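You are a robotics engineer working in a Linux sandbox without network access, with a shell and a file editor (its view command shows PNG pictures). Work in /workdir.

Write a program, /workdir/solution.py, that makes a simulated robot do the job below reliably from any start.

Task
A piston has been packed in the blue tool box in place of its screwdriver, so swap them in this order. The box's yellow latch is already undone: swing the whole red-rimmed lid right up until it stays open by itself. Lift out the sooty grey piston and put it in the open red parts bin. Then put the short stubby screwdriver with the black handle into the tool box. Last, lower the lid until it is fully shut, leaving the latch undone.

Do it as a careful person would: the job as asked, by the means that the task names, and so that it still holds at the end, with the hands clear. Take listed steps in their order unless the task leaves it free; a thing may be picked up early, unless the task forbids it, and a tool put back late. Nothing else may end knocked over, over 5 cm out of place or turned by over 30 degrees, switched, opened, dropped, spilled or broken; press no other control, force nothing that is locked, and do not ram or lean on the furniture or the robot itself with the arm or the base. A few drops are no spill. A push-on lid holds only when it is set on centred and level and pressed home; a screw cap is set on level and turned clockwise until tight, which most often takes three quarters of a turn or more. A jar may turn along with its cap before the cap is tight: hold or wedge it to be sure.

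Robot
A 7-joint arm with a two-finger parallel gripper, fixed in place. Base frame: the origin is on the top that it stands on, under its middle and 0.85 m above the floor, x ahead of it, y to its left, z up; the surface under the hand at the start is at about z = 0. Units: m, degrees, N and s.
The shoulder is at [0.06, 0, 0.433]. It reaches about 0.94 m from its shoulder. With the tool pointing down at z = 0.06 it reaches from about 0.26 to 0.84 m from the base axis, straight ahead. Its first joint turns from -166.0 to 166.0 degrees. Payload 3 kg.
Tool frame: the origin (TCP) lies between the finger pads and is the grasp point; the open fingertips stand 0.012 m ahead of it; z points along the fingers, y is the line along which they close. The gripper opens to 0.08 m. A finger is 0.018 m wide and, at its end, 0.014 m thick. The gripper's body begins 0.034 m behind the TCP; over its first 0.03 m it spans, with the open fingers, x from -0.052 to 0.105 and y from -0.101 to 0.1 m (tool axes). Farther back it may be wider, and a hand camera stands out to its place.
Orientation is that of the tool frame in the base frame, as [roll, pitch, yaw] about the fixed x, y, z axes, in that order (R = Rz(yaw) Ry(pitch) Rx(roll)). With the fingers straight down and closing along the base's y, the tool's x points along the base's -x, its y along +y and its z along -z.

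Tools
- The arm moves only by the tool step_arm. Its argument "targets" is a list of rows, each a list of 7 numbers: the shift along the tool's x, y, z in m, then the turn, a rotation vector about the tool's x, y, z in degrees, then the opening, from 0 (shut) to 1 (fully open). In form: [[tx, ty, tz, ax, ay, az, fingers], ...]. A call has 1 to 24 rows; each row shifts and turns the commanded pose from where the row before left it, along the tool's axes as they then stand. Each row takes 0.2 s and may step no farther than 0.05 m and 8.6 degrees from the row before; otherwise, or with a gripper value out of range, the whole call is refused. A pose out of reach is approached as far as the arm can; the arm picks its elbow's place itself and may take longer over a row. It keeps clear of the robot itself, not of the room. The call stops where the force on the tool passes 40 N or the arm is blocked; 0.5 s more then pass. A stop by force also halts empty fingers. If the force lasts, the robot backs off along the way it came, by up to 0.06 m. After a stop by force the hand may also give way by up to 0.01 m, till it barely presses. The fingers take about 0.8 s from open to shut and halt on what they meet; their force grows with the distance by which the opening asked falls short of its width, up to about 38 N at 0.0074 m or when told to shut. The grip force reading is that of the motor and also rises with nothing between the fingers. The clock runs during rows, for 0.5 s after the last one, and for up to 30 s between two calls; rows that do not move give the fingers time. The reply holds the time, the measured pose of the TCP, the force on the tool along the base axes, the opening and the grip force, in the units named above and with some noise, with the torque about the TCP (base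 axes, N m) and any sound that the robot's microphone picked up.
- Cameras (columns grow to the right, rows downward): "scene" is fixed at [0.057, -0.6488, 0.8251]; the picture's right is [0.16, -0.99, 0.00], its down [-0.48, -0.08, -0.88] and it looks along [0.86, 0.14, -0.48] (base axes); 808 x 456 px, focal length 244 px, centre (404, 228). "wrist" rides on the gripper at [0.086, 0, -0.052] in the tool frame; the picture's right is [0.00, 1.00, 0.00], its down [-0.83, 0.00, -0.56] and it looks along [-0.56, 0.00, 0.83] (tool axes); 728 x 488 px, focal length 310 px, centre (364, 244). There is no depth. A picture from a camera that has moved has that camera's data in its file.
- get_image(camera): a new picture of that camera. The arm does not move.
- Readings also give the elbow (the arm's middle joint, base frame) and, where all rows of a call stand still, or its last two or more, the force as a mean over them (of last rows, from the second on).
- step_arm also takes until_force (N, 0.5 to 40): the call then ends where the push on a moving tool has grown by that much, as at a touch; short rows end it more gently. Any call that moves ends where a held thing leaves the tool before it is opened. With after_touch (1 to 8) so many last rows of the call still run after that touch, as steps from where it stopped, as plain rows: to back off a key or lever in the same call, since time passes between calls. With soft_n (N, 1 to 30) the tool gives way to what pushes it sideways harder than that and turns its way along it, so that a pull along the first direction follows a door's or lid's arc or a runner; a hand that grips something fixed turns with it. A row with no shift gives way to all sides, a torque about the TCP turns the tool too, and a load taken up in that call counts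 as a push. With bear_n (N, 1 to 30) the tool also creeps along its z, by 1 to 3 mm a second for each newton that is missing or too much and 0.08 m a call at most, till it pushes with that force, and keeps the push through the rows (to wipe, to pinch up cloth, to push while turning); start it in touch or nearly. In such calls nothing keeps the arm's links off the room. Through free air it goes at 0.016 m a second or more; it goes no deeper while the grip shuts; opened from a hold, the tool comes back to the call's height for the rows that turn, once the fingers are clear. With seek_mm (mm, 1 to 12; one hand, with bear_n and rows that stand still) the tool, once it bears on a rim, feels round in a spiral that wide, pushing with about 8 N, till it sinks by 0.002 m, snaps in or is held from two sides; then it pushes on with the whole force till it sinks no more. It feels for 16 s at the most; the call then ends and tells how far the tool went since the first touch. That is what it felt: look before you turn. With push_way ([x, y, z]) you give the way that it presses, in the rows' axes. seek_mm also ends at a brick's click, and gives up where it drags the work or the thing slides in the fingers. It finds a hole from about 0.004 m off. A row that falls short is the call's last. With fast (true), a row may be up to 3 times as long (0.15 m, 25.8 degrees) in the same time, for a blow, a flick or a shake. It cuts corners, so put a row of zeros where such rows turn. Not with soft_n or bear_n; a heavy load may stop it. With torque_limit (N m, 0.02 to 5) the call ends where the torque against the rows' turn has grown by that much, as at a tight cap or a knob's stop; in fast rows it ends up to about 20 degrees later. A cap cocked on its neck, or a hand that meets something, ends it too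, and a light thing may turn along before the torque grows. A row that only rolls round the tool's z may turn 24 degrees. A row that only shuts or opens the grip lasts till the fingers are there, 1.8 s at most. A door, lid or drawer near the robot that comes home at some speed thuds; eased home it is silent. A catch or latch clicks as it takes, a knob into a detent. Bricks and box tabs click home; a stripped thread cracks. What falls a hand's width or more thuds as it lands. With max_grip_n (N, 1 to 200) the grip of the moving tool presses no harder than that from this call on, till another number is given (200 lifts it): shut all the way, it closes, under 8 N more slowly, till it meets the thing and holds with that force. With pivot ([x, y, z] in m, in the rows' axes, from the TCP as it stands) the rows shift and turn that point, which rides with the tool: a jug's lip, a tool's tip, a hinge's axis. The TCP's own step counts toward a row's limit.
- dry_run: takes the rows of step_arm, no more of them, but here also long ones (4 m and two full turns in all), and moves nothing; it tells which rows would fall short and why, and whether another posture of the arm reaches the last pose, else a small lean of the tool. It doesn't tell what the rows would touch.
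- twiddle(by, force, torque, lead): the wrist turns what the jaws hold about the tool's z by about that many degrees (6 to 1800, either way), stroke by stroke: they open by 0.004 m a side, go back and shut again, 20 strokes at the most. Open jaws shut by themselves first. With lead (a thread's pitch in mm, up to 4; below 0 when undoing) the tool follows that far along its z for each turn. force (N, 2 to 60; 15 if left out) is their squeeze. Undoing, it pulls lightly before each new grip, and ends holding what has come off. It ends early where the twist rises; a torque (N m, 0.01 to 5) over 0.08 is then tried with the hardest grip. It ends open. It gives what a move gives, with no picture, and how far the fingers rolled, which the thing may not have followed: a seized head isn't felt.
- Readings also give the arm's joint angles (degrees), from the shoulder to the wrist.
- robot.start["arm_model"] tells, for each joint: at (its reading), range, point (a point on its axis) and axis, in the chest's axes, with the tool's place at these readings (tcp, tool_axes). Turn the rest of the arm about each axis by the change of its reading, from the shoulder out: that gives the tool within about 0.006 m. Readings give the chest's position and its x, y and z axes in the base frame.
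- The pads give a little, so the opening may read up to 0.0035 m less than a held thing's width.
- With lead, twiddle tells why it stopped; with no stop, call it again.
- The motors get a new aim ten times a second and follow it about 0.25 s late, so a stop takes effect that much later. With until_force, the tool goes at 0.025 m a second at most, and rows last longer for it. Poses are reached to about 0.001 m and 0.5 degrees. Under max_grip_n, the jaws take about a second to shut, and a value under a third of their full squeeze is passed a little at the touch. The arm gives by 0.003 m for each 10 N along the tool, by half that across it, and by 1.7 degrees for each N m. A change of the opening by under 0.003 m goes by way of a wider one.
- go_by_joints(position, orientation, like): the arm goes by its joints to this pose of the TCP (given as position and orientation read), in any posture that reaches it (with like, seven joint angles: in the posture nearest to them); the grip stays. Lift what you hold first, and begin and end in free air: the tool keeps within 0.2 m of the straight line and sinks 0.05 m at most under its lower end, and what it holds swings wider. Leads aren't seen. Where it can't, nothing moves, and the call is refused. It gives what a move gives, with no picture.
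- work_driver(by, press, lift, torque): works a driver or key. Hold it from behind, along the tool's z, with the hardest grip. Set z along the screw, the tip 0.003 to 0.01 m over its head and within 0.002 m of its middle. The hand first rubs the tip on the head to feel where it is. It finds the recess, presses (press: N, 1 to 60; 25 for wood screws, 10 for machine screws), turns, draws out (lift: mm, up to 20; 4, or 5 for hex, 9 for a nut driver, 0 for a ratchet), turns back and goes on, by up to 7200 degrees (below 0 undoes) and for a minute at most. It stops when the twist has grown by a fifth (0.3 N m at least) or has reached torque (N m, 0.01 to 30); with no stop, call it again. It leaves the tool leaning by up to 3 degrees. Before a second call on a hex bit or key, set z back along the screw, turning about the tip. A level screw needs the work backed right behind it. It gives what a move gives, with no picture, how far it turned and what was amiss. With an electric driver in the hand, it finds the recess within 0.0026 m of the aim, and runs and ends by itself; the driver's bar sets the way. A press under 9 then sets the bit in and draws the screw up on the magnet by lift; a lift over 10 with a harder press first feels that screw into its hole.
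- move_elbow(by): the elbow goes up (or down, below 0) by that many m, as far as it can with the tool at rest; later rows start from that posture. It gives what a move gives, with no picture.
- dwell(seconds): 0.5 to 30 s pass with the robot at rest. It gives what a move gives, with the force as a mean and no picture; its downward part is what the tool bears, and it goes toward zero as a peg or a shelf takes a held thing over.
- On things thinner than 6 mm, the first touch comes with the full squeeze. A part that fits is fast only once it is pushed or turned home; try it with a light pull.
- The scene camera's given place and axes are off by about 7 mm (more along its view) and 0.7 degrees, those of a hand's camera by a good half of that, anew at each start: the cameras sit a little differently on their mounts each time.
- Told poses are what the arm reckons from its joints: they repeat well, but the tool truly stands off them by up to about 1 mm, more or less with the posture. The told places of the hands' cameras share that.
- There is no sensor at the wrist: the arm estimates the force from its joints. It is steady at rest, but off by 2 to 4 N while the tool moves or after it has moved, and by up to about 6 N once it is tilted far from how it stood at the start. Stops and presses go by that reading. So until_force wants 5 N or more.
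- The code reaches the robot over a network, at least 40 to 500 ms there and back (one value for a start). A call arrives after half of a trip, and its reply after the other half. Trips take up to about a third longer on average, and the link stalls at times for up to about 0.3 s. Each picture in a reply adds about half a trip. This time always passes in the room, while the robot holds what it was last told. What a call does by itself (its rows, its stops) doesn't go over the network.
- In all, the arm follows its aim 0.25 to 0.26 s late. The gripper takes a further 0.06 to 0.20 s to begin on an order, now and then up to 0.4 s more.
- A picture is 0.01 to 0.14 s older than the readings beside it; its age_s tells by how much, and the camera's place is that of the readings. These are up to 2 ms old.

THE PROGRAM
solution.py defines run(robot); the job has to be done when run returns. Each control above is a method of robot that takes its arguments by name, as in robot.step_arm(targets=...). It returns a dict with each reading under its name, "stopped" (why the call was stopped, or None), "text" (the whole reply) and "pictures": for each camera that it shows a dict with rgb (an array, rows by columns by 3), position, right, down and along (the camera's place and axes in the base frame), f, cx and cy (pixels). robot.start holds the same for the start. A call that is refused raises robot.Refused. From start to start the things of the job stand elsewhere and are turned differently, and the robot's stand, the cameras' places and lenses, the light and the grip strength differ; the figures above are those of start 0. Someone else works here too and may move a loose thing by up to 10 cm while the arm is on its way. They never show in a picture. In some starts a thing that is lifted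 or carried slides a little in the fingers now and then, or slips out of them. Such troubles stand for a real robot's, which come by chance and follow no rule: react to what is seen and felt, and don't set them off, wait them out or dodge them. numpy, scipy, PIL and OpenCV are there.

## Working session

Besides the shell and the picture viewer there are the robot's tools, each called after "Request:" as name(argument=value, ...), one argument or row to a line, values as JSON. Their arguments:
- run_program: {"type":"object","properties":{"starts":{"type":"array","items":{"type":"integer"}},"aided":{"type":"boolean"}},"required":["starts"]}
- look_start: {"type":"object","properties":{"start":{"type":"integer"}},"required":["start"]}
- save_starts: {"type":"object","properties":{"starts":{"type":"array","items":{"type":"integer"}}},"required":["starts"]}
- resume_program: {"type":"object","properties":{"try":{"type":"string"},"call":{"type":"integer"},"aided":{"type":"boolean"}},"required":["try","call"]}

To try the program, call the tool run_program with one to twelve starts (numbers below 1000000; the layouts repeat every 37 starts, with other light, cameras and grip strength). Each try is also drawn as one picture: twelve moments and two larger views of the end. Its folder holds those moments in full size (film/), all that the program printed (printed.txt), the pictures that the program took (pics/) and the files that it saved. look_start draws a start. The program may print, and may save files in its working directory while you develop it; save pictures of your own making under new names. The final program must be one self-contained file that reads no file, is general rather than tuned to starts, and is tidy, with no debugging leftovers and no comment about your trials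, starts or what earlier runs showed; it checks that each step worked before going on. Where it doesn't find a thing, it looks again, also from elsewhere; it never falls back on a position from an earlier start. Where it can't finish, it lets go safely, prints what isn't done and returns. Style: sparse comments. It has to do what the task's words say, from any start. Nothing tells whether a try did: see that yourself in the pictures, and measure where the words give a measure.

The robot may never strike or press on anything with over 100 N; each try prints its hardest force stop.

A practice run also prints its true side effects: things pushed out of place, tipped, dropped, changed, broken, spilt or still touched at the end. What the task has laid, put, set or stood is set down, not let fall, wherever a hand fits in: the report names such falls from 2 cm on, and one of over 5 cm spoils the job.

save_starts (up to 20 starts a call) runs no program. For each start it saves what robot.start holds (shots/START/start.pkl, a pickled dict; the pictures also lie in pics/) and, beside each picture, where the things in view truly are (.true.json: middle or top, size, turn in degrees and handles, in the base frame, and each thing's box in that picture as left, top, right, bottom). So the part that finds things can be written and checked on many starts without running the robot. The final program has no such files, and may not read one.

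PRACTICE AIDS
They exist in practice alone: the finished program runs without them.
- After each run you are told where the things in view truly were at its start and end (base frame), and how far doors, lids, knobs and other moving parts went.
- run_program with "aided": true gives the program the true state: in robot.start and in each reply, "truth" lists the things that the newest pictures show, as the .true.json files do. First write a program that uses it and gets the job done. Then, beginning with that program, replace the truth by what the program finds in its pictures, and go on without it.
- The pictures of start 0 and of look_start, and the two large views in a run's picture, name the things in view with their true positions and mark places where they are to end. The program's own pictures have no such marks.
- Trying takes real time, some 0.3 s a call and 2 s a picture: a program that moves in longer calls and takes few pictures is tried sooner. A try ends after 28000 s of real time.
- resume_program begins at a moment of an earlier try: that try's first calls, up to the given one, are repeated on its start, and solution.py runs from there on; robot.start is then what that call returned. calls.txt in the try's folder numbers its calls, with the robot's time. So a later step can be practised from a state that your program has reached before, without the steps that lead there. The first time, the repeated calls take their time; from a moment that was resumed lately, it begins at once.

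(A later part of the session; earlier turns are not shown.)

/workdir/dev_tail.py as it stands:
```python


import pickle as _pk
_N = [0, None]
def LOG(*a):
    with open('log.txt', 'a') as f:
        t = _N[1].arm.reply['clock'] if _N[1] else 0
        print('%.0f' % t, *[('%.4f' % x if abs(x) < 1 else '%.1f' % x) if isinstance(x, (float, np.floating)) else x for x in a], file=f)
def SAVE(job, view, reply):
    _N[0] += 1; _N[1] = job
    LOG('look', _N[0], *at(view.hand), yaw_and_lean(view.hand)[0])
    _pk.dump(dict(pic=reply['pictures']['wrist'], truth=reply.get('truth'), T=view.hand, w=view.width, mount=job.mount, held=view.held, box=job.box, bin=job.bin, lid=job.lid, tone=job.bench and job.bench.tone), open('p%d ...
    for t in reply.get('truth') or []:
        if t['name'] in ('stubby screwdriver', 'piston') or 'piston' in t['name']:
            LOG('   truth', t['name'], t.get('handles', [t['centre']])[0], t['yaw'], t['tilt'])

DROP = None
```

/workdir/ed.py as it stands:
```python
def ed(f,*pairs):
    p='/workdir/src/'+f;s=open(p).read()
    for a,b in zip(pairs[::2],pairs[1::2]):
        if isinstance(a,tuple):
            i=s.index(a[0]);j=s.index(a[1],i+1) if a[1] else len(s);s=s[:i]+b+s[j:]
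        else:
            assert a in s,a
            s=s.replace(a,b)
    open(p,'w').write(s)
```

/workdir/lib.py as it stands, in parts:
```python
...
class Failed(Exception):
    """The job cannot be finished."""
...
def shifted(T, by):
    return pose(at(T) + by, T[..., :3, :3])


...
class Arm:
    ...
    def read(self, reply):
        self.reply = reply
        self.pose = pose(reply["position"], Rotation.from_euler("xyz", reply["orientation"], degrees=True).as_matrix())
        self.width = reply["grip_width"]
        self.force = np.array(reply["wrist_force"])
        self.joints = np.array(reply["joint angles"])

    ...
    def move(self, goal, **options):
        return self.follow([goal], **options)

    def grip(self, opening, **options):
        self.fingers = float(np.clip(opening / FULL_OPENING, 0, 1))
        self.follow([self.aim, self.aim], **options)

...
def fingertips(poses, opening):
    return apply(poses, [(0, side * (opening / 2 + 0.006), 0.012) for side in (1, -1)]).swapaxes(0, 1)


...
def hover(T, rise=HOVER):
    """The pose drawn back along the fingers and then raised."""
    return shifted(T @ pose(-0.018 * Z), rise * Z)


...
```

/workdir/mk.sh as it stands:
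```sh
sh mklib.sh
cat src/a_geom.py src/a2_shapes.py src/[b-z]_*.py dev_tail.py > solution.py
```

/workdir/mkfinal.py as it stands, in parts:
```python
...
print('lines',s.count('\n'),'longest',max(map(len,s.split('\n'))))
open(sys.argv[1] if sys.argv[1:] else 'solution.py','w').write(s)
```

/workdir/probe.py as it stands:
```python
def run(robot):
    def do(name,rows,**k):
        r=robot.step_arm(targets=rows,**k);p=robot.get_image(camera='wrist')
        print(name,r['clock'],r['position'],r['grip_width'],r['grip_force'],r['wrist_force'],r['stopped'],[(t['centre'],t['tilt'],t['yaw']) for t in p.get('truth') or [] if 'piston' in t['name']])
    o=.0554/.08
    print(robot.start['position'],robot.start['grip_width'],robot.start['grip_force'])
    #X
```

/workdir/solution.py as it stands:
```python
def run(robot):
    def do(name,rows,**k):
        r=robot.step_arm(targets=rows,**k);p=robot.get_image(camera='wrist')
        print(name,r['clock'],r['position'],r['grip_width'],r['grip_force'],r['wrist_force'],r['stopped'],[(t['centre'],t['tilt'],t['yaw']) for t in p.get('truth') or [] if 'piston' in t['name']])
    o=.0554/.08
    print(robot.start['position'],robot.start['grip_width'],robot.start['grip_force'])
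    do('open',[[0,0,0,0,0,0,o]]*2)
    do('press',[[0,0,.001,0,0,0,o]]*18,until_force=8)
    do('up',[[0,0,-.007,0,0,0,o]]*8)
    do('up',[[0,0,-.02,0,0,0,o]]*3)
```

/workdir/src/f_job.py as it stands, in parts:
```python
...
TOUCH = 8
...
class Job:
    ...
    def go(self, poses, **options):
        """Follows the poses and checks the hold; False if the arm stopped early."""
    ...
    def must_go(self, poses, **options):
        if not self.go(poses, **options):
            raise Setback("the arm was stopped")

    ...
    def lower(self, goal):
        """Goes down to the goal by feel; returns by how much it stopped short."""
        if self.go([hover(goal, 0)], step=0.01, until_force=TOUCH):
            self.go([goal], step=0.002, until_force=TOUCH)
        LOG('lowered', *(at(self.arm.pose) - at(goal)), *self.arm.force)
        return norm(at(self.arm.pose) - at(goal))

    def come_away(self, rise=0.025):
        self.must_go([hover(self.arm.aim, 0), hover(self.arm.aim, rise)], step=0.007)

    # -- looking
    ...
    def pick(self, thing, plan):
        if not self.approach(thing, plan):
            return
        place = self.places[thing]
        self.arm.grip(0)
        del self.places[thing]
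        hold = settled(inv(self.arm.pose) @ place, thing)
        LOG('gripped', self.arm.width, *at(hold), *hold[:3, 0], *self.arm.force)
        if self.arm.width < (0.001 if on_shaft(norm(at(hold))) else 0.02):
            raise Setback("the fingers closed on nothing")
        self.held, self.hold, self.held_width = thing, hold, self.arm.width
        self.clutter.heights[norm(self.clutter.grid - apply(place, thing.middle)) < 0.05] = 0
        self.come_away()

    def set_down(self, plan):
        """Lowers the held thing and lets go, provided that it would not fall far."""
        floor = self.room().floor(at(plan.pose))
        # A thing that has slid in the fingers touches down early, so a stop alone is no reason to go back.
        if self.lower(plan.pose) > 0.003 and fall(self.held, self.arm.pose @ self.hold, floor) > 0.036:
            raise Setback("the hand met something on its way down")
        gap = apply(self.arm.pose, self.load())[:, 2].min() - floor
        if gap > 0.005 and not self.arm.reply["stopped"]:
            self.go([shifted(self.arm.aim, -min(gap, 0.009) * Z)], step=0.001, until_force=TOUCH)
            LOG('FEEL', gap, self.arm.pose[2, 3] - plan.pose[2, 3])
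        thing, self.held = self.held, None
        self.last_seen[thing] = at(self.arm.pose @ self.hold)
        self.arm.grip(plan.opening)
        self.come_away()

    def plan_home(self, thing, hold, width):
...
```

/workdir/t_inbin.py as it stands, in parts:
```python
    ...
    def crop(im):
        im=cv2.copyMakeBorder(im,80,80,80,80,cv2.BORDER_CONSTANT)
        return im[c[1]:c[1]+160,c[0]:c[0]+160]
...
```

Request:
resume_program(
  try="026_start115",
  call=87,
  aided=true,
)

```text
start 115: the program ran to its end; ended at 299 s after 8 calls; force stops 0; side effects: none; picture: runs/032_start115/film.png
truly, at the start (base frame, m): tool box lid middle [0.55, 0.004, 0.096], turned to -0.0 degrees (shut 0.0, open 100.0); stubby screwdriver middle [0.869, -0.099, 0.017], turned 150.0 degrees; degreaser bottle trigger middle [0.241, 0.29, 0.18], turned to -0.0 degrees (shut 0.0, open 20.0); lid middle [0.59, 0.51, 0.216], turned 10.0 degrees; measuring jug middle [0.47, 0.3, 0.073], turned 20.0 degrees; degreaser bottle middle [0.27, 0.3, 0.112], turned 20.0 degrees; bottom right small-parts cabinet drawer middle [0.196, 0.545, 0.449], slid to 0.0 (shut 0.0, open 0.125); third right small-parts cabinet drawer middle [0.196, 0.545, 0.522], slid to 0.0 (shut 0.0, open 0.125); motor oil bottle middle [0.59, 0.51, 0.112], turned 10.0 degrees; kitchen scale tare button middle [0.405, 0.404, 0.019], slid to -0.0 (shut 0.0, open 0.002); new air filter middle [0.45, 0.15, 0.027], turned 4.0 degrees; clear organiser cover middle [0.551, 0.004, 0.118], turned to -0.0 degrees (shut 0.0, open 85.0); second right small-parts cabinet drawer middle [0.196, 0.545, 0.595], slid to 0.0 (shut 0.0, open 0.125); new spark plug middle [0.28, 0.16, 0.044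], turned 0.0 degrees; open grease tin middle [0.59, 0.16, 0.018], turned 0.0 degrees; kitchen scale middle [0.35, 0.49, 0.009], turned 0.0 degrees
truly, at the end (base frame, m): tool box lid middle [0.551, 0.093, 0.156], turned to 100.0 degrees (shut 0.0, open 100.0); sooty piston middle [0.772, 0.137, 0.028], turned -87.0 degrees; parts bin top [0.82, 0.119, 0.004], turned -158.0 degrees; stubby screwdriver middle [0.869, -0.099, 0.017], turned 150.0 degrees; parts bin middle [0.82, 0.119, 0.063], turned -158.0 degrees; right red clip middle [0.625, 0.113, 0.222], turned to -0.0 degrees (shut 0.0, open 80.0); left red clip middle [0.575, 0.113, 0.222], turned to -0.0 degrees (shut 0.0, open 80.0); clear organiser cover middle [0.552, 0.115, 0.152], turned to 0.4 degrees (shut 0.0, open 85.0); open grease tin middle [0.59, 0.16, 0.018], turned 0.0 degrees; yellow latch middle [0.53, 0.116, 0.25], turned to 80.0 degrees (shut 0.0, open 80.0); cleaner bottle middle [0.88, 0.41, 0.122], turned 10.0 degrees; blue tool box middle [0.55, 0.002, 0.044], turned 0.0 degrees; lid middle [0.88, 0.41, 0.236], turned 10.0 degrees; new air filter middle [0.45, 0.15, 0.027], turned 4.0 degrees; measuring jug middle [0.47, 0.3, 0.073], turned 20.0 degrees; tread plate middle [1.125, 0.356, 0.117], turned 0.0 degrees
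truly, parts that move: tool box lid turns from 0 (shut) to 100 (open) degrees: -0 at the start, -0 to 100 on the way, 100 at the end; degreaser bottle trigger turns from 0 (shut) to 20 (open) degrees: -0 at the start, -0 to -0 on the way, -0 at the end; bottom right small-parts cabinet drawer slides from 0 (shut) to 125 (open) mm: 0 at the start, 0 to 0 on the way, 0 at the end; third right small-parts cabinet drawer slides from 0 (shut) to 125 (open) mm: 0 at the start, 0 to 0 on the way, 0 at the end; kitchen scale tare button slides from 0 (shut) to 2 (open) mm: -0 at the start, -0 to -0 on the way, -0 at the end; clear organiser cover turns from 0 (shut) to 85 (open) degrees: -0 at the start, -0 to 0.4 on the way, 0.4 at the end; second right small-parts cabinet drawer slides from 0 (shut) to 125 (open) mm: 0 at the start, 0 to 0 on the way, 0 at the end; right red clip turns from 0 (shut) to 80 (open) degrees: -0 at the start, -0 to -0 on the way, -0 at the end
[0.78, 0.1305, 0.0448] 0.0396 44.0
open 291.1 [0.78, 0.1307, 0.044] 0.0554 0.0 [0.2, 1.4, 1.6] None []
press 295.1 [0.7773, 0.1312, 0.0369] 0.0557 0.0 [0.9, 0.2, 1.4] stopped in row 15: the force on the tool changed by as much as was asked; the commanded pose now lies on the row's line, as far along as the tool got []
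up 297.6 [0.7911, 0.1291, 0.0904] 0.0554 0.1 [0.1, 0.7, -0.3] None []
up 299.1 [0.8048, 0.1265, 0.148] 0.0554 0.0 [0.1, 2.4, 0.0] None [([0.772, 0.137, 0.028], 0, -87.0)]
```

```bash
cd /workdir && python - <<'E'
s=open('probe.py').read().replace('#X','''for n in (18,28,200):
        do('grip',[[0,0,0,0,0,0,0]]*2,max_grip_n=n)
        do('up',[[0,0,-.007,0,0,0,0]]*6+[[0,0,0,0,0,0,0]]*10+[[0,0,.007,0,0,0,0]]*5+[[0,0,.002,0,0,0,0]]*2)
        do('open',[[0,0,0,0,0,0,o]]*2)
        do('up',[[0,0,-.004,0,0,0,o]]*3)
        do('down',[[0,0,.003,0,0,0,o]]*5,until_force=8)''')
open('solution.py','w').write(s)
E
```

```text
(no output)
```

Request:
resume_program(
  try="026_start115",
  call=75,
  aided=true,
)

```text
start 115: the program ran to its end; ended at 295 s after 30 calls; force stops 0; side effects: piston is still touched; picture: runs/033_start115/film.png
truly, at the start (base frame, m): tool box lid middle [0.55, 0.004, 0.096], turned to -0.0 degrees (shut 0.0, open 100.0); stubby screwdriver middle [0.869, -0.099, 0.017], turned 150.0 degrees; degreaser bottle trigger middle [0.241, 0.29, 0.18], turned to -0.0 degrees (shut 0.0, open 20.0); lid middle [0.59, 0.51, 0.216], turned 10.0 degrees; measuring jug middle [0.47, 0.3, 0.073], turned 20.0 degrees; degreaser bottle middle [0.27, 0.3, 0.112], turned 20.0 degrees; bottom right small-parts cabinet drawer middle [0.196, 0.545, 0.449], slid to 0.0 (shut 0.0, open 0.125); third right small-parts cabinet drawer middle [0.196, 0.545, 0.522], slid to 0.0 (shut 0.0, open 0.125); motor oil bottle middle [0.59, 0.51, 0.112], turned 10.0 degrees; kitchen scale tare button middle [0.405, 0.404, 0.019], slid to -0.0 (shut 0.0, open 0.002); new air filter middle [0.45, 0.15, 0.027], turned 4.0 degrees; clear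 organiser cover middle [0.551, 0.004, 0.118], turned to -0.0 degrees (shut 0.0, open 85.0); second right small-parts cabinet drawer middle [0.196, 0.545, 0.595], slid to 0.0 (shut 0.0, open 0.125); new spark plug middle [0.28, 0.16, 0.044], turned 0.0 degrees; open grease tin middle [0.59, 0.16, 0.018], turned 0.0 degrees; kitchen scale middle [0.35, 0.49, 0.009], turned 0.0 degrees
truly, at the end (base frame, m): tool box lid middle [0.551, 0.093, 0.156], turned to 100.0 degrees (shut 0.0, open 100.0); sooty piston middle [0.534, -0.009, 0.029], turned -3.0 degrees; stubby screwdriver middle [0.869, -0.099, 0.017], turned 150.0 degrees; blue tool box middle [0.55, 0.002, 0.044], turned 0.0 degrees; new air filter middle [0.45, 0.15, 0.027], turned 4.0 degrees; yellow latch middle [0.53, 0.116, 0.25], turned to 80.0 degrees (shut 0.0, open 80.0); parts bin middle [0.82, 0.119, 0.063], turned -158.0 degrees; new spark plug middle [0.28, 0.16, 0.044], turned 0.0 degrees; spark plug stand middle [0.28, 0.16, 0.011], turned 0.0 degrees; measuring jug middle [0.47, 0.3, 0.073], turned 20.0 degrees; degreaser bottle middle [0.27, 0.3, 0.112], turned 20.0 degrees; brass jet block middle [0.18, 0.22, 0.009], turned 20.0 degrees; degreaser bottle trigger middle [0.241, 0.29, 0.18], turned to -0.0 degrees (shut 0.0, open 20.0)
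truly, parts that move: tool box lid turns from 0 (shut) to 100 (open) degrees: -0 at the start, -0 to 100 on the way, 100 at the end; degreaser bottle trigger turns from 0 (shut) to 20 (open) degrees: -0 at the start, -0 to -0 on the way, -0 at the end; bottom right small-parts cabinet drawer slides from 0 (shut) to 125 (open) mm: 0 at the start, 0 to 0 on the way, 0 at the end; third right small-parts cabinet drawer slides from 0 (shut) to 125 (open) mm: 0 at the start, 0 to 0 on the way, 0 at the end; kitchen scale tare button slides from 0 (shut) to 2 (open) mm: -0 at the start, -0 to -0 on the way, -0 at the end; clear organiser cover turns from 0 (shut) to 85 (open) degrees: -0 at the start, -0 to 0.4 on the way, 0.4 at the end; second right small-parts cabinet drawer slides from 0 (shut) to 125 (open) mm: 0 at the start, 0 to 0 on the way, 0 at the end; left red clip turns from 0 (shut) to 80 (open) degrees: -0 at the start, -0 to -0 on the way, -0 at the end
[0.5421, -0.0085, 0.036] 0.0641 0.0
grip 258.8 [0.542, -0.0089, 0.0368] 0.0408 17.2 [-0.3, 0.8, 2.8] None []
up 264.3 [0.5419, -0.0086, 0.0392] 0.0398 16.6 [1.3, 1.8, 0.1] None []
open 266.0 [0.5423, -0.0087, 0.0393] 0.0559 0.2 [1.6, 1.8, 0.8] None []
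up 267.5 [0.5436, -0.0088, 0.0513] 0.0559 0.0 [1.1, 1.4, -0.9] None []
down 269.5 [0.5417, -0.0086, 0.0359] 0.0559 0.1 [1.9, 1.2, 0.6] None []
grip 271.6 [0.5422, -0.0089, 0.0371] 0.0403 25.2 [2.2, 1.6, 1.5] None []
up 277.1 [0.5423, -0.0092, 0.0394] 0.0398 23.8 [1.5, 1.0, 0.1] None []
open 278.7 [0.5423, -0.0092, 0.0393] 0.0557 0.1 [1.4, 1.0, 0.6] None []
up 280.2 [0.5429, -0.0084, 0.0516] 0.0557 0.0 [0.1, 0.2, 0.1] None []
down 282.1 [0.542, -0.0088, 0.036] 0.0557 0.1 [0.1, 0.6, 1.4] None []
grip 283.9 [0.5423, -0.0089, 0.0367] 0.0396 44.0 [-0.4, 0.5, 2.7] None []
up 289.4 [0.5419, -0.0093, 0.0397] 0.0396 43.6 [0.7, 1.1, -1.0] None []
open 291.0 [0.5418, -0.0094, 0.0394] 0.0554 0.0 [0.5, 1.3, 0.0] None []
up 292.5 [0.5429, -0.0086, 0.0514] 0.0554 0.0 [0.4, 0.7, -2.0] None []
down 294.4 [0.5419, -0.009, 0.0366] 0.0554 0.0 [0.0, 0.7, -0.6] None []
```

```bash
cd /workdir && python -c "
from PIL import Image
import glob
fs=sorted(glob.glob('runs/033_start115/pics/*.png'))
print(len(fs))
ims=[Image.open(f).convert('RGB').crop((100,230,628,488)) for f in fs]
W,H=ims[0].size
m=Image.new('RGB',(W*3,H*2))
for i,k in enumerate([2,7,12,3,8,13]): m.paste(ims[k],((i%3)*W,(i//3)*H))
m.save('v/m1.png')
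"
```

```text
15
```

View /workdir/v/m1.png

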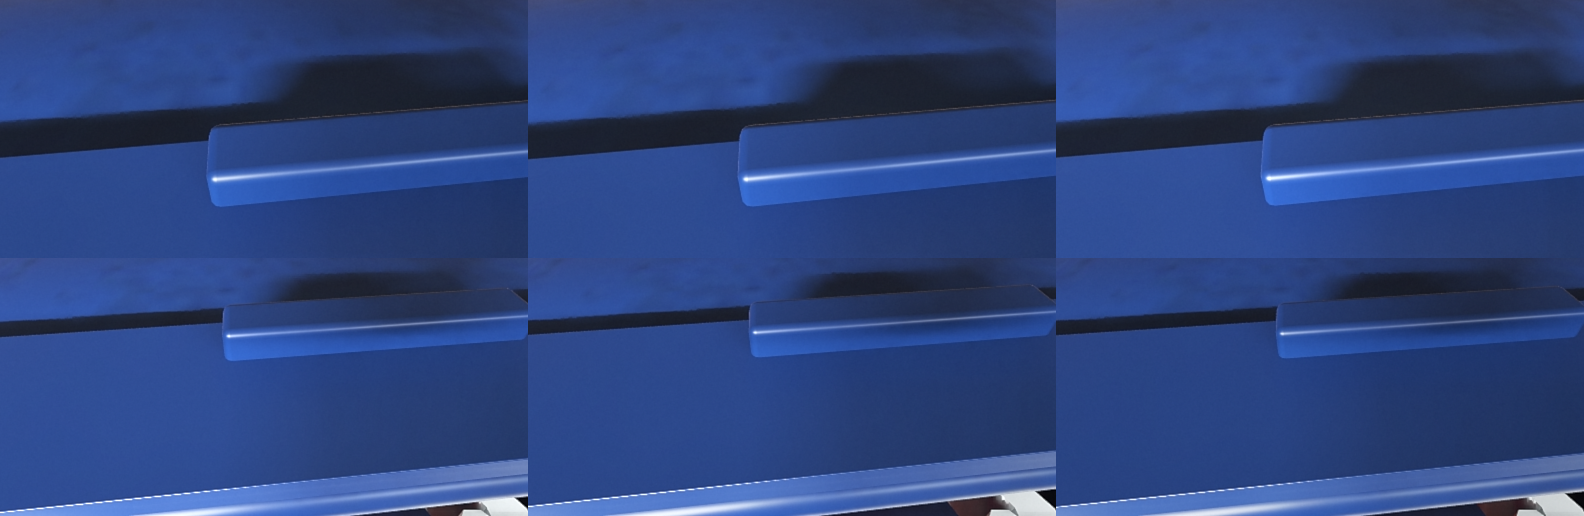

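```bash
cd /workdir && cat > /tmp/e.py <<'E'
from ed import ed
ed('f_job.py',
'''    def come_away(self, rise=0.025):
        self.must_go([hover(self.arm.aim, 0), hover(self.arm.aim, rise)], step=0.007)
''','''    def come_away(self, low):
        self.must_go([hover(low, 0), hover(low, 0.025)], step=0.007)
''',
'''] = 0
        self.come_away()''','''] = 0
        self.come_away(self.arm.aim)''',
'if gap > 0.005 and','if gap > 0.003 and',
'''        self.arm.grip(plan.opening)
        self.come_away()
''','''        self.release(plan.opening, floor)

    def release(self, opening, floor):
        """Opens, lets the floor strip off what clings to a pad, and feels whether it came along all the same."""
        for _ in range(4):
            low = self.arm.aim
            sink = np.clip(fingertips(low[None], opening)[..., 2].min() - floor - 0.005, 0, 0.009)
            self.arm.grip(opening)
            self.go([shifted(low, -sink * Z)], step=0.001, until_force=TOUCH)
            self.come_away(low)
            self.arm.grip(0)
            if self.arm.width < 0.5 * self.held_width:
                return
            self.lower(low)
        raise Failed("a thing clings to the fingers")
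''')
E
PYTHONPATH=. python /tmp/e.py && sh mk.sh && cat mkres.py && grep -n "come_away" src/*.py
```

```text
# usage: mkres.py RUN LOOKN : dev build that takes over the knowledge of an earlier try at that look
import sys,os,zlib,base64
os.system('sh mk.sh')
from sh import *
d='runs/'+sys.argv[1];N=int(sys.argv[2]);xl,_,b=getview(d,N);C=Clutter(at(xl['box']));drv=[.8,0,0]
for n in range(1,N+1):
    x,v,_=getview(d,n);v.remount(xl['mount']);C.carve(v,b.bare(v))
    for t in x['truth']:
        if 'stubby' in t['name']: drv=t['centre']
open('solution.py','a').write(f'''
def _resume(self):
    import zlib,base64
    self.mount=np.array({xl['mount'].tolist()});self.box=np.array({xl['box'].tolist()});self.bin=np.array({xl['bin'].tolist()});self.lid={float(xl['lid'])}
    self.bench=Bench.__new__(Bench);self.bench.tone={[float(t) for t in b.tone]}
    self.clutter=Clutter(at(self.box));self.clutter.heights=np.frombuffer(zlib.decompress(base64.b64decode({base64.b64encode(zlib.compress(C.heights.tobytes()))})),np.float32).reshape({C.heights.shape}).copy()
    self.last_seen={{PISTON:at(self.box),DRIVER:np.array({drv})}};_N[1]=self
    self.set_lid(LID_OPEN)
Job.open_box=_resume
''')
src/f_job.py:87:    def come_away(self, low):
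src/f_job.py:295:        self.come_away(self.arm.aim)
src/f_job.py:318:            self.come_away(low)
```

```bash
cd /workdir && ls runs | tail -3 && sed -n 296,326p src/f_job.py && sh mk.sh && cat >> solution.py <<'E'

def run(robot):
    job = Job(robot); _N[1] = job; job.held_width = 0.0396
    grip = job.arm.grip
    def told(o, **k):
        grip(o, **k); print('grip', o, job.arm.width, job.arm.reply['position'])
    job.arm.grip = told
    job.arm.move(shifted(job.arm.aim, 0.002 * Z))
    job.release(0.0554, 0.004)
    job.arm.fingers = 1.0
    job.arm.move(shifted(job.arm.aim, 0.15 * Z), step=0.02)
E
```

```text
031_start115
032_start115
033_start115

    def set_down(self, plan):
        """Lowers the held thing and lets go, provided that it would not fall far."""
        floor = self.room().floor(at(plan.pose))
        # A thing that has slid in the fingers touches down early, so a stop alone is no reason to go back.
        if self.lower(plan.pose) > 0.003 and fall(self.held, self.arm.pose @ self.hold, floor) > 0.036:
            raise Setback("the hand met something on its way down")
        gap = apply(self.arm.pose, self.load())[:, 2].min() - floor
        if gap > 0.003 and not self.arm.reply["stopped"]:
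            self.go([shifted(self.arm.aim, -min(gap, 0.009) * Z)], step=0.001, until_force=TOUCH)
            LOG('FEEL', gap, self.arm.pose[2, 3] - plan.pose[2, 3])
        thing, self.held = self.held, None
        self.last_seen[thing] = at(self.arm.pose @ self.hold)
        self.release(plan.opening, floor)

    def release(self, opening, floor):
        """Opens, lets the floor strip off what clings to a pad, and feels whether it came along all the same."""
        for _ in range(4):
            low = self.arm.aim
            sink = np.clip(fingertips(low[None], opening)[..., 2].min() - floor - 0.005, 0, 0.009)
            self.arm.grip(opening)
            self.go([shifted(low, -sink * Z)], step=0.001, until_force=TOUCH)
            self.come_away(low)
            self.arm.grip(0)
            if self.arm.width < 0.5 * self.held_width:
                return
            self.lower(low)
        raise Failed("a thing clings to the fingers")

    def plan_home(self, thing, hold, width):
        T, hollow = self.home(thing)
```

Request:
resume_program(
  try="026_start115",
  call=87,
)

```text
start 115: the program crashed; ended at 338 s after 25 calls; force stops 0; side effects: piston is still touched; picture: runs/034_start115/film.png
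truly, at the start (base frame, m): tool box lid middle [0.55, 0.004, 0.096], turned to -0.0 degrees (shut 0.0, open 100.0); stubby screwdriver middle [0.869, -0.099, 0.017], turned 150.0 degrees; degreaser bottle trigger middle [0.241, 0.29, 0.18], turned to -0.0 degrees (shut 0.0, open 20.0); lid middle [0.59, 0.51, 0.216], turned 10.0 degrees; measuring jug middle [0.47, 0.3, 0.073], turned 20.0 degrees; degreaser bottle middle [0.27, 0.3, 0.112], turned 20.0 degrees; bottom right small-parts cabinet drawer middle [0.196, 0.545, 0.449], slid to 0.0 (shut 0.0, open 0.125); third right small-parts cabinet drawer middle [0.196, 0.545, 0.522], slid to 0.0 (shut 0.0, open 0.125); motor oil bottle middle [0.59, 0.51, 0.112], turned 10.0 degrees; kitchen scale tare button middle [0.405, 0.404, 0.019], slid to -0.0 (shut 0.0, open 0.002); new air filter middle [0.45, 0.15, 0.027], turned 4.0 degrees; clear organiser cover middle [0.551, 0.004, 0.118], turned to -0.0 degrees (shut 0.0, open 85.0); second right small-parts cabinet drawer middle [0.196, 0.545, 0.595], slid to 0.0 (shut 0.0, open 0.125); new spark plug middle [0.28, 0.16, 0.044], turned 0.0 degrees; open grease tin middle [0.59, 0.16, 0.018], turned 0.0 degrees; kitchen scale middle [0.35, 0.49, 0.009], turned 0.0 degrees
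truly, at the end (base frame, m): tool box lid middle [0.551, 0.093, 0.156], turned to 100.0 degrees (shut 0.0, open 100.0); stubby screwdriver middle [0.869, -0.099, 0.017], turned 150.0 degrees; parts bin middle [0.82, 0.119, 0.063], turned -158.0 degrees; open grease tin middle [0.59, 0.16, 0.018], turned 0.0 degrees; right red clip middle [0.625, 0.113, 0.222], turned to -0.0 degrees (shut 0.0, open 80.0); clear organiser cover middle [0.552, 0.115, 0.152], turned to 0.4 degrees (shut 0.0, open 85.0); blue tool box middle [0.55, 0.002, 0.044], turned 0.0 degrees; left red clip middle [0.575, 0.113, 0.222], turned to -0.0 degrees (shut 0.0, open 80.0); cleaner bottle middle [0.88, 0.41, 0.122], turned 10.0 degrees; yellow latch middle [0.53, 0.116, 0.25], turned to 80.0 degrees (shut 0.0, open 80.0); new air filter middle [0.45, 0.15, 0.027], turned 4.0 degrees; lid middle [0.88, 0.41, 0.236], turned 10.0 degrees; measuring jug middle [0.47, 0.3, 0.073], turned 20.0 degrees; funnel middle [0.73, 0.51, 0.063], turned 0.0 degrees; tread plate middle [1.125, 0.356, 0.117], turned 0.0 degrees; motor oil bottle middle [0.59, 0.51, 0.112], turned 10.0 degrees
truly, parts that move: tool box lid turns from 0 (shut) to 100 (open) degrees: -0 at the start, -0 to 100 on the way, 100 at the end; degreaser bottle trigger turns from 0 (shut) to 20 (open) degrees: -0 at the start, -0 to -0 on the way, -0 at the end; bottom right small-parts cabinet drawer slides from 0 (shut) to 125 (open) mm: 0 at the start, 0 to 0 on the way, 0 at the end; third right small-parts cabinet drawer slides from 0 (shut) to 125 (open) mm: 0 at the start, 0 to 0 on the way, 0 at the end; kitchen scale tare button slides from 0 (shut) to 2 (open) mm: -0 at the start, -0 to -0 on the way, -0 at the end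; clear organiser cover turns from 0 (shut) to 85 (open) degrees: -0 at the start, -0 to 0.4 on the way, 0.4 at the end; second right small-parts cabinet drawer slides from 0 (shut) to 125 (open) mm: 0 at the start, 0 to 0 on the way, 0 at the end; right red clip turns from 0 (shut) to 80 (open) degrees: -0 at the start, -0 to -0 on the way, -0 at the end
grip 0.0554 0.0554 [0.7801, 0.1306, 0.0462]
grip 0 0.0396 [0.7834, 0.1297, 0.0884]
grip 0.0554 0.0554 [0.7798, 0.1309, 0.046]
grip 0 0.0396 [0.7831, 0.1297, 0.0893]
grip 0.0554 0.0554 [0.7788, 0.1308, 0.0463]
grip 0 0.0396 [0.7828, 0.1297, 0.0889]
grip 0.0554 0.0554 [0.7787, 0.1296, 0.0462]
grip 0 0.0396 [0.7825, 0.1292, 0.089]
Traceback (most recent call last):
  File "solution.py", line 1608, in run
    job.release(0.0554, 0.004)
    ~~~~~~~~~~~^^^^^^^^^^^^^^^
  File "solution.py", line 1393, in release
    raise Failed("a thing clings to the fingers")
<run_path>.Failed: a thing clings to the fingers
```

```bash
cd /workdir && cat > /tmp/e.py <<'E'
from ed import ed
ed('f_job.py',
('            sink = np.clip(fingertips','        raise Failed("a thing clings'),
'''            deeper = shifted(low, -np.clip(fingertips(low[None], opening)[..., 2].min() - floor - 0.005, 0, 0.009) * Z)
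            self.arm.grip(opening)
            self.go([deeper], step=0.001, until_force=TOUCH)
            self.come_away(low)
            self.arm.grip(0)
            if self.arm.width < 0.5 * self.held_width:
                return
            LOG('CLINGS')
            self.lower(deeper)
''')
E
PYTHONPATH=. python /tmp/e.py && sh mk.sh && cat >> solution.py <<'E'

def run(robot):
    job = Job(robot); _N[1] = job; job.held_width = 0.0396
    grip = job.arm.grip
    def told(o, **k):
        grip(o, **k); print('grip', o, job.arm.width, job.arm.reply['position'])
    job.arm.grip = told
    job.arm.move(shifted(job.arm.aim, 0.002 * Z))
    job.release(0.0554, 0.004)
    job.arm.fingers = 1.0
    job.arm.move(shifted(job.arm.aim, 0.15 * Z), step=0.02)
E
```

```text
(no output)
```

Request:
resume_program(
  try="026_start115",
  call=87,
)

```text
start 115: the program ran to its end; ended at 312 s after 12 calls; force stops 0; side effects: none; picture: runs/035_start115/film.png
truly, at the start (base frame, m): tool box lid middle [0.55, 0.004, 0.096], turned to -0.0 degrees (shut 0.0, open 100.0); stubby screwdriver middle [0.869, -0.099, 0.017], turned 150.0 degrees; degreaser bottle trigger middle [0.241, 0.29, 0.18], turned to -0.0 degrees (shut 0.0, open 20.0); lid middle [0.59, 0.51, 0.216], turned 10.0 degrees; measuring jug middle [0.47, 0.3, 0.073], turned 20.0 degrees; degreaser bottle middle [0.27, 0.3, 0.112], turned 20.0 degrees; bottom right small-parts cabinet drawer middle [0.196, 0.545, 0.449], slid to 0.0 (shut 0.0, open 0.125); third right small-parts cabinet drawer middle [0.196, 0.545, 0.522], slid to 0.0 (shut 0.0, open 0.125); motor oil bottle middle [0.59, 0.51, 0.112], turned 10.0 degrees; kitchen scale tare button middle [0.405, 0.404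, 0.019], slid to -0.0 (shut 0.0, open 0.002); new air filter middle [0.45, 0.15, 0.027], turned 4.0 degrees; clear organiser cover middle [0.551, 0.004, 0.118], turned to -0.0 degrees (shut 0.0, open 85.0); second right small-parts cabinet drawer middle [0.196, 0.545, 0.595], slid to 0.0 (shut 0.0, open 0.125); new spark plug middle [0.28, 0.16, 0.044], turned 0.0 degrees; open grease tin middle [0.59, 0.16, 0.018], turned 0.0 degrees; kitchen scale middle [0.35, 0.49, 0.009], turned 0.0 degrees
truly, at the end (base frame, m): tool box lid middle [0.551, 0.093, 0.156], turned to 100.0 degrees (shut 0.0, open 100.0); sooty piston middle [0.776, 0.137, 0.028], turned -87.0 degrees; parts bin top [0.82, 0.119, 0.004], turned -158.0 degrees; stubby screwdriver middle [0.869, -0.099, 0.017], turned 150.0 degrees; right red clip middle [0.625, 0.113, 0.222], turned to -0.0 degrees (shut 0.0, open 80.0); parts bin middle [0.82, 0.119, 0.063], turned -158.0 degrees; left red clip middle [0.575, 0.113, 0.222], turned to -0.0 degrees (shut 0.0, open 80.0); clear organiser cover middle [0.552, 0.115, 0.152], turned to 0.4 degrees (shut 0.0, open 85.0); yellow latch middle [0.53, 0.116, 0.25], turned to 80.0 degrees (shut 0.0, open 80.0); open grease tin middle [0.59, 0.16, 0.018], turned 0.0 degrees; lid middle [0.88, 0.41, 0.236], turned 10.0 degrees; cleaner bottle middle [0.88, 0.41, 0.122], turned 10.0 degrees; blue tool box middle [0.55, 0.002, 0.044], turned 0.0 degrees; new air filter middle [0.45, 0.15, 0.027], turned 4.0 degrees; measuring jug middle [0.47, 0.3, 0.073], turned 20.0 degrees; tread plate middle [1.125, 0.356, 0.117], turned 0.0 degrees
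truly, parts that move: tool box lid turns from 0 (shut) to 100 (open) degrees: -0 at the start, -0 to 100 on the way, 100 at the end; degreaser bottle trigger turns from 0 (shut) to 20 (open) degrees: -0 at the start, -0 to -0 on the way, -0 at the end; bottom right small-parts cabinet drawer slides from 0 (shut) to 125 (open) mm: 0 at the start, 0 to 0 on the way, 0 at the end; third right small-parts cabinet drawer slides from 0 (shut) to 125 (open) mm: 0 at the start, 0 to 0 on the way, 0 at the end; kitchen scale tare button slides from 0 (shut) to 2 (open) mm: -0 at the start, -0 to -0 on the way, -0 at the end; clear organiser cover turns from 0 (shut) to 85 (open) degrees: -0 at the start, -0 to 0.4 on the way, 0.4 at the end; second right small-parts cabinet drawer slides from 0 (shut) to 125 (open) mm: 0 at the start, 0 to 0 on the way, 0 at the end; right red clip turns from 0 (shut) to 80 (open) degrees: -0 at the start, -0 to -0 on the way, -0 at the end
grip 0.0554 0.0554 [0.7801, 0.1306, 0.0462]
grip 0 0.0396 [0.7838, 0.1298, 0.0893]
grip 0.0554 0.0554 [0.7796, 0.1308, 0.0373]
grip 0 0.0 [0.7833, 0.1299, 0.0793]
```

```bash
cd /workdir && sh mk.sh && tail -3 solution.py
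```

```text
            LOG('   truth', t['name'], t.get('handles', [t['centre']])[0], t['yaw'], t['tilt'])

DROP = None
```

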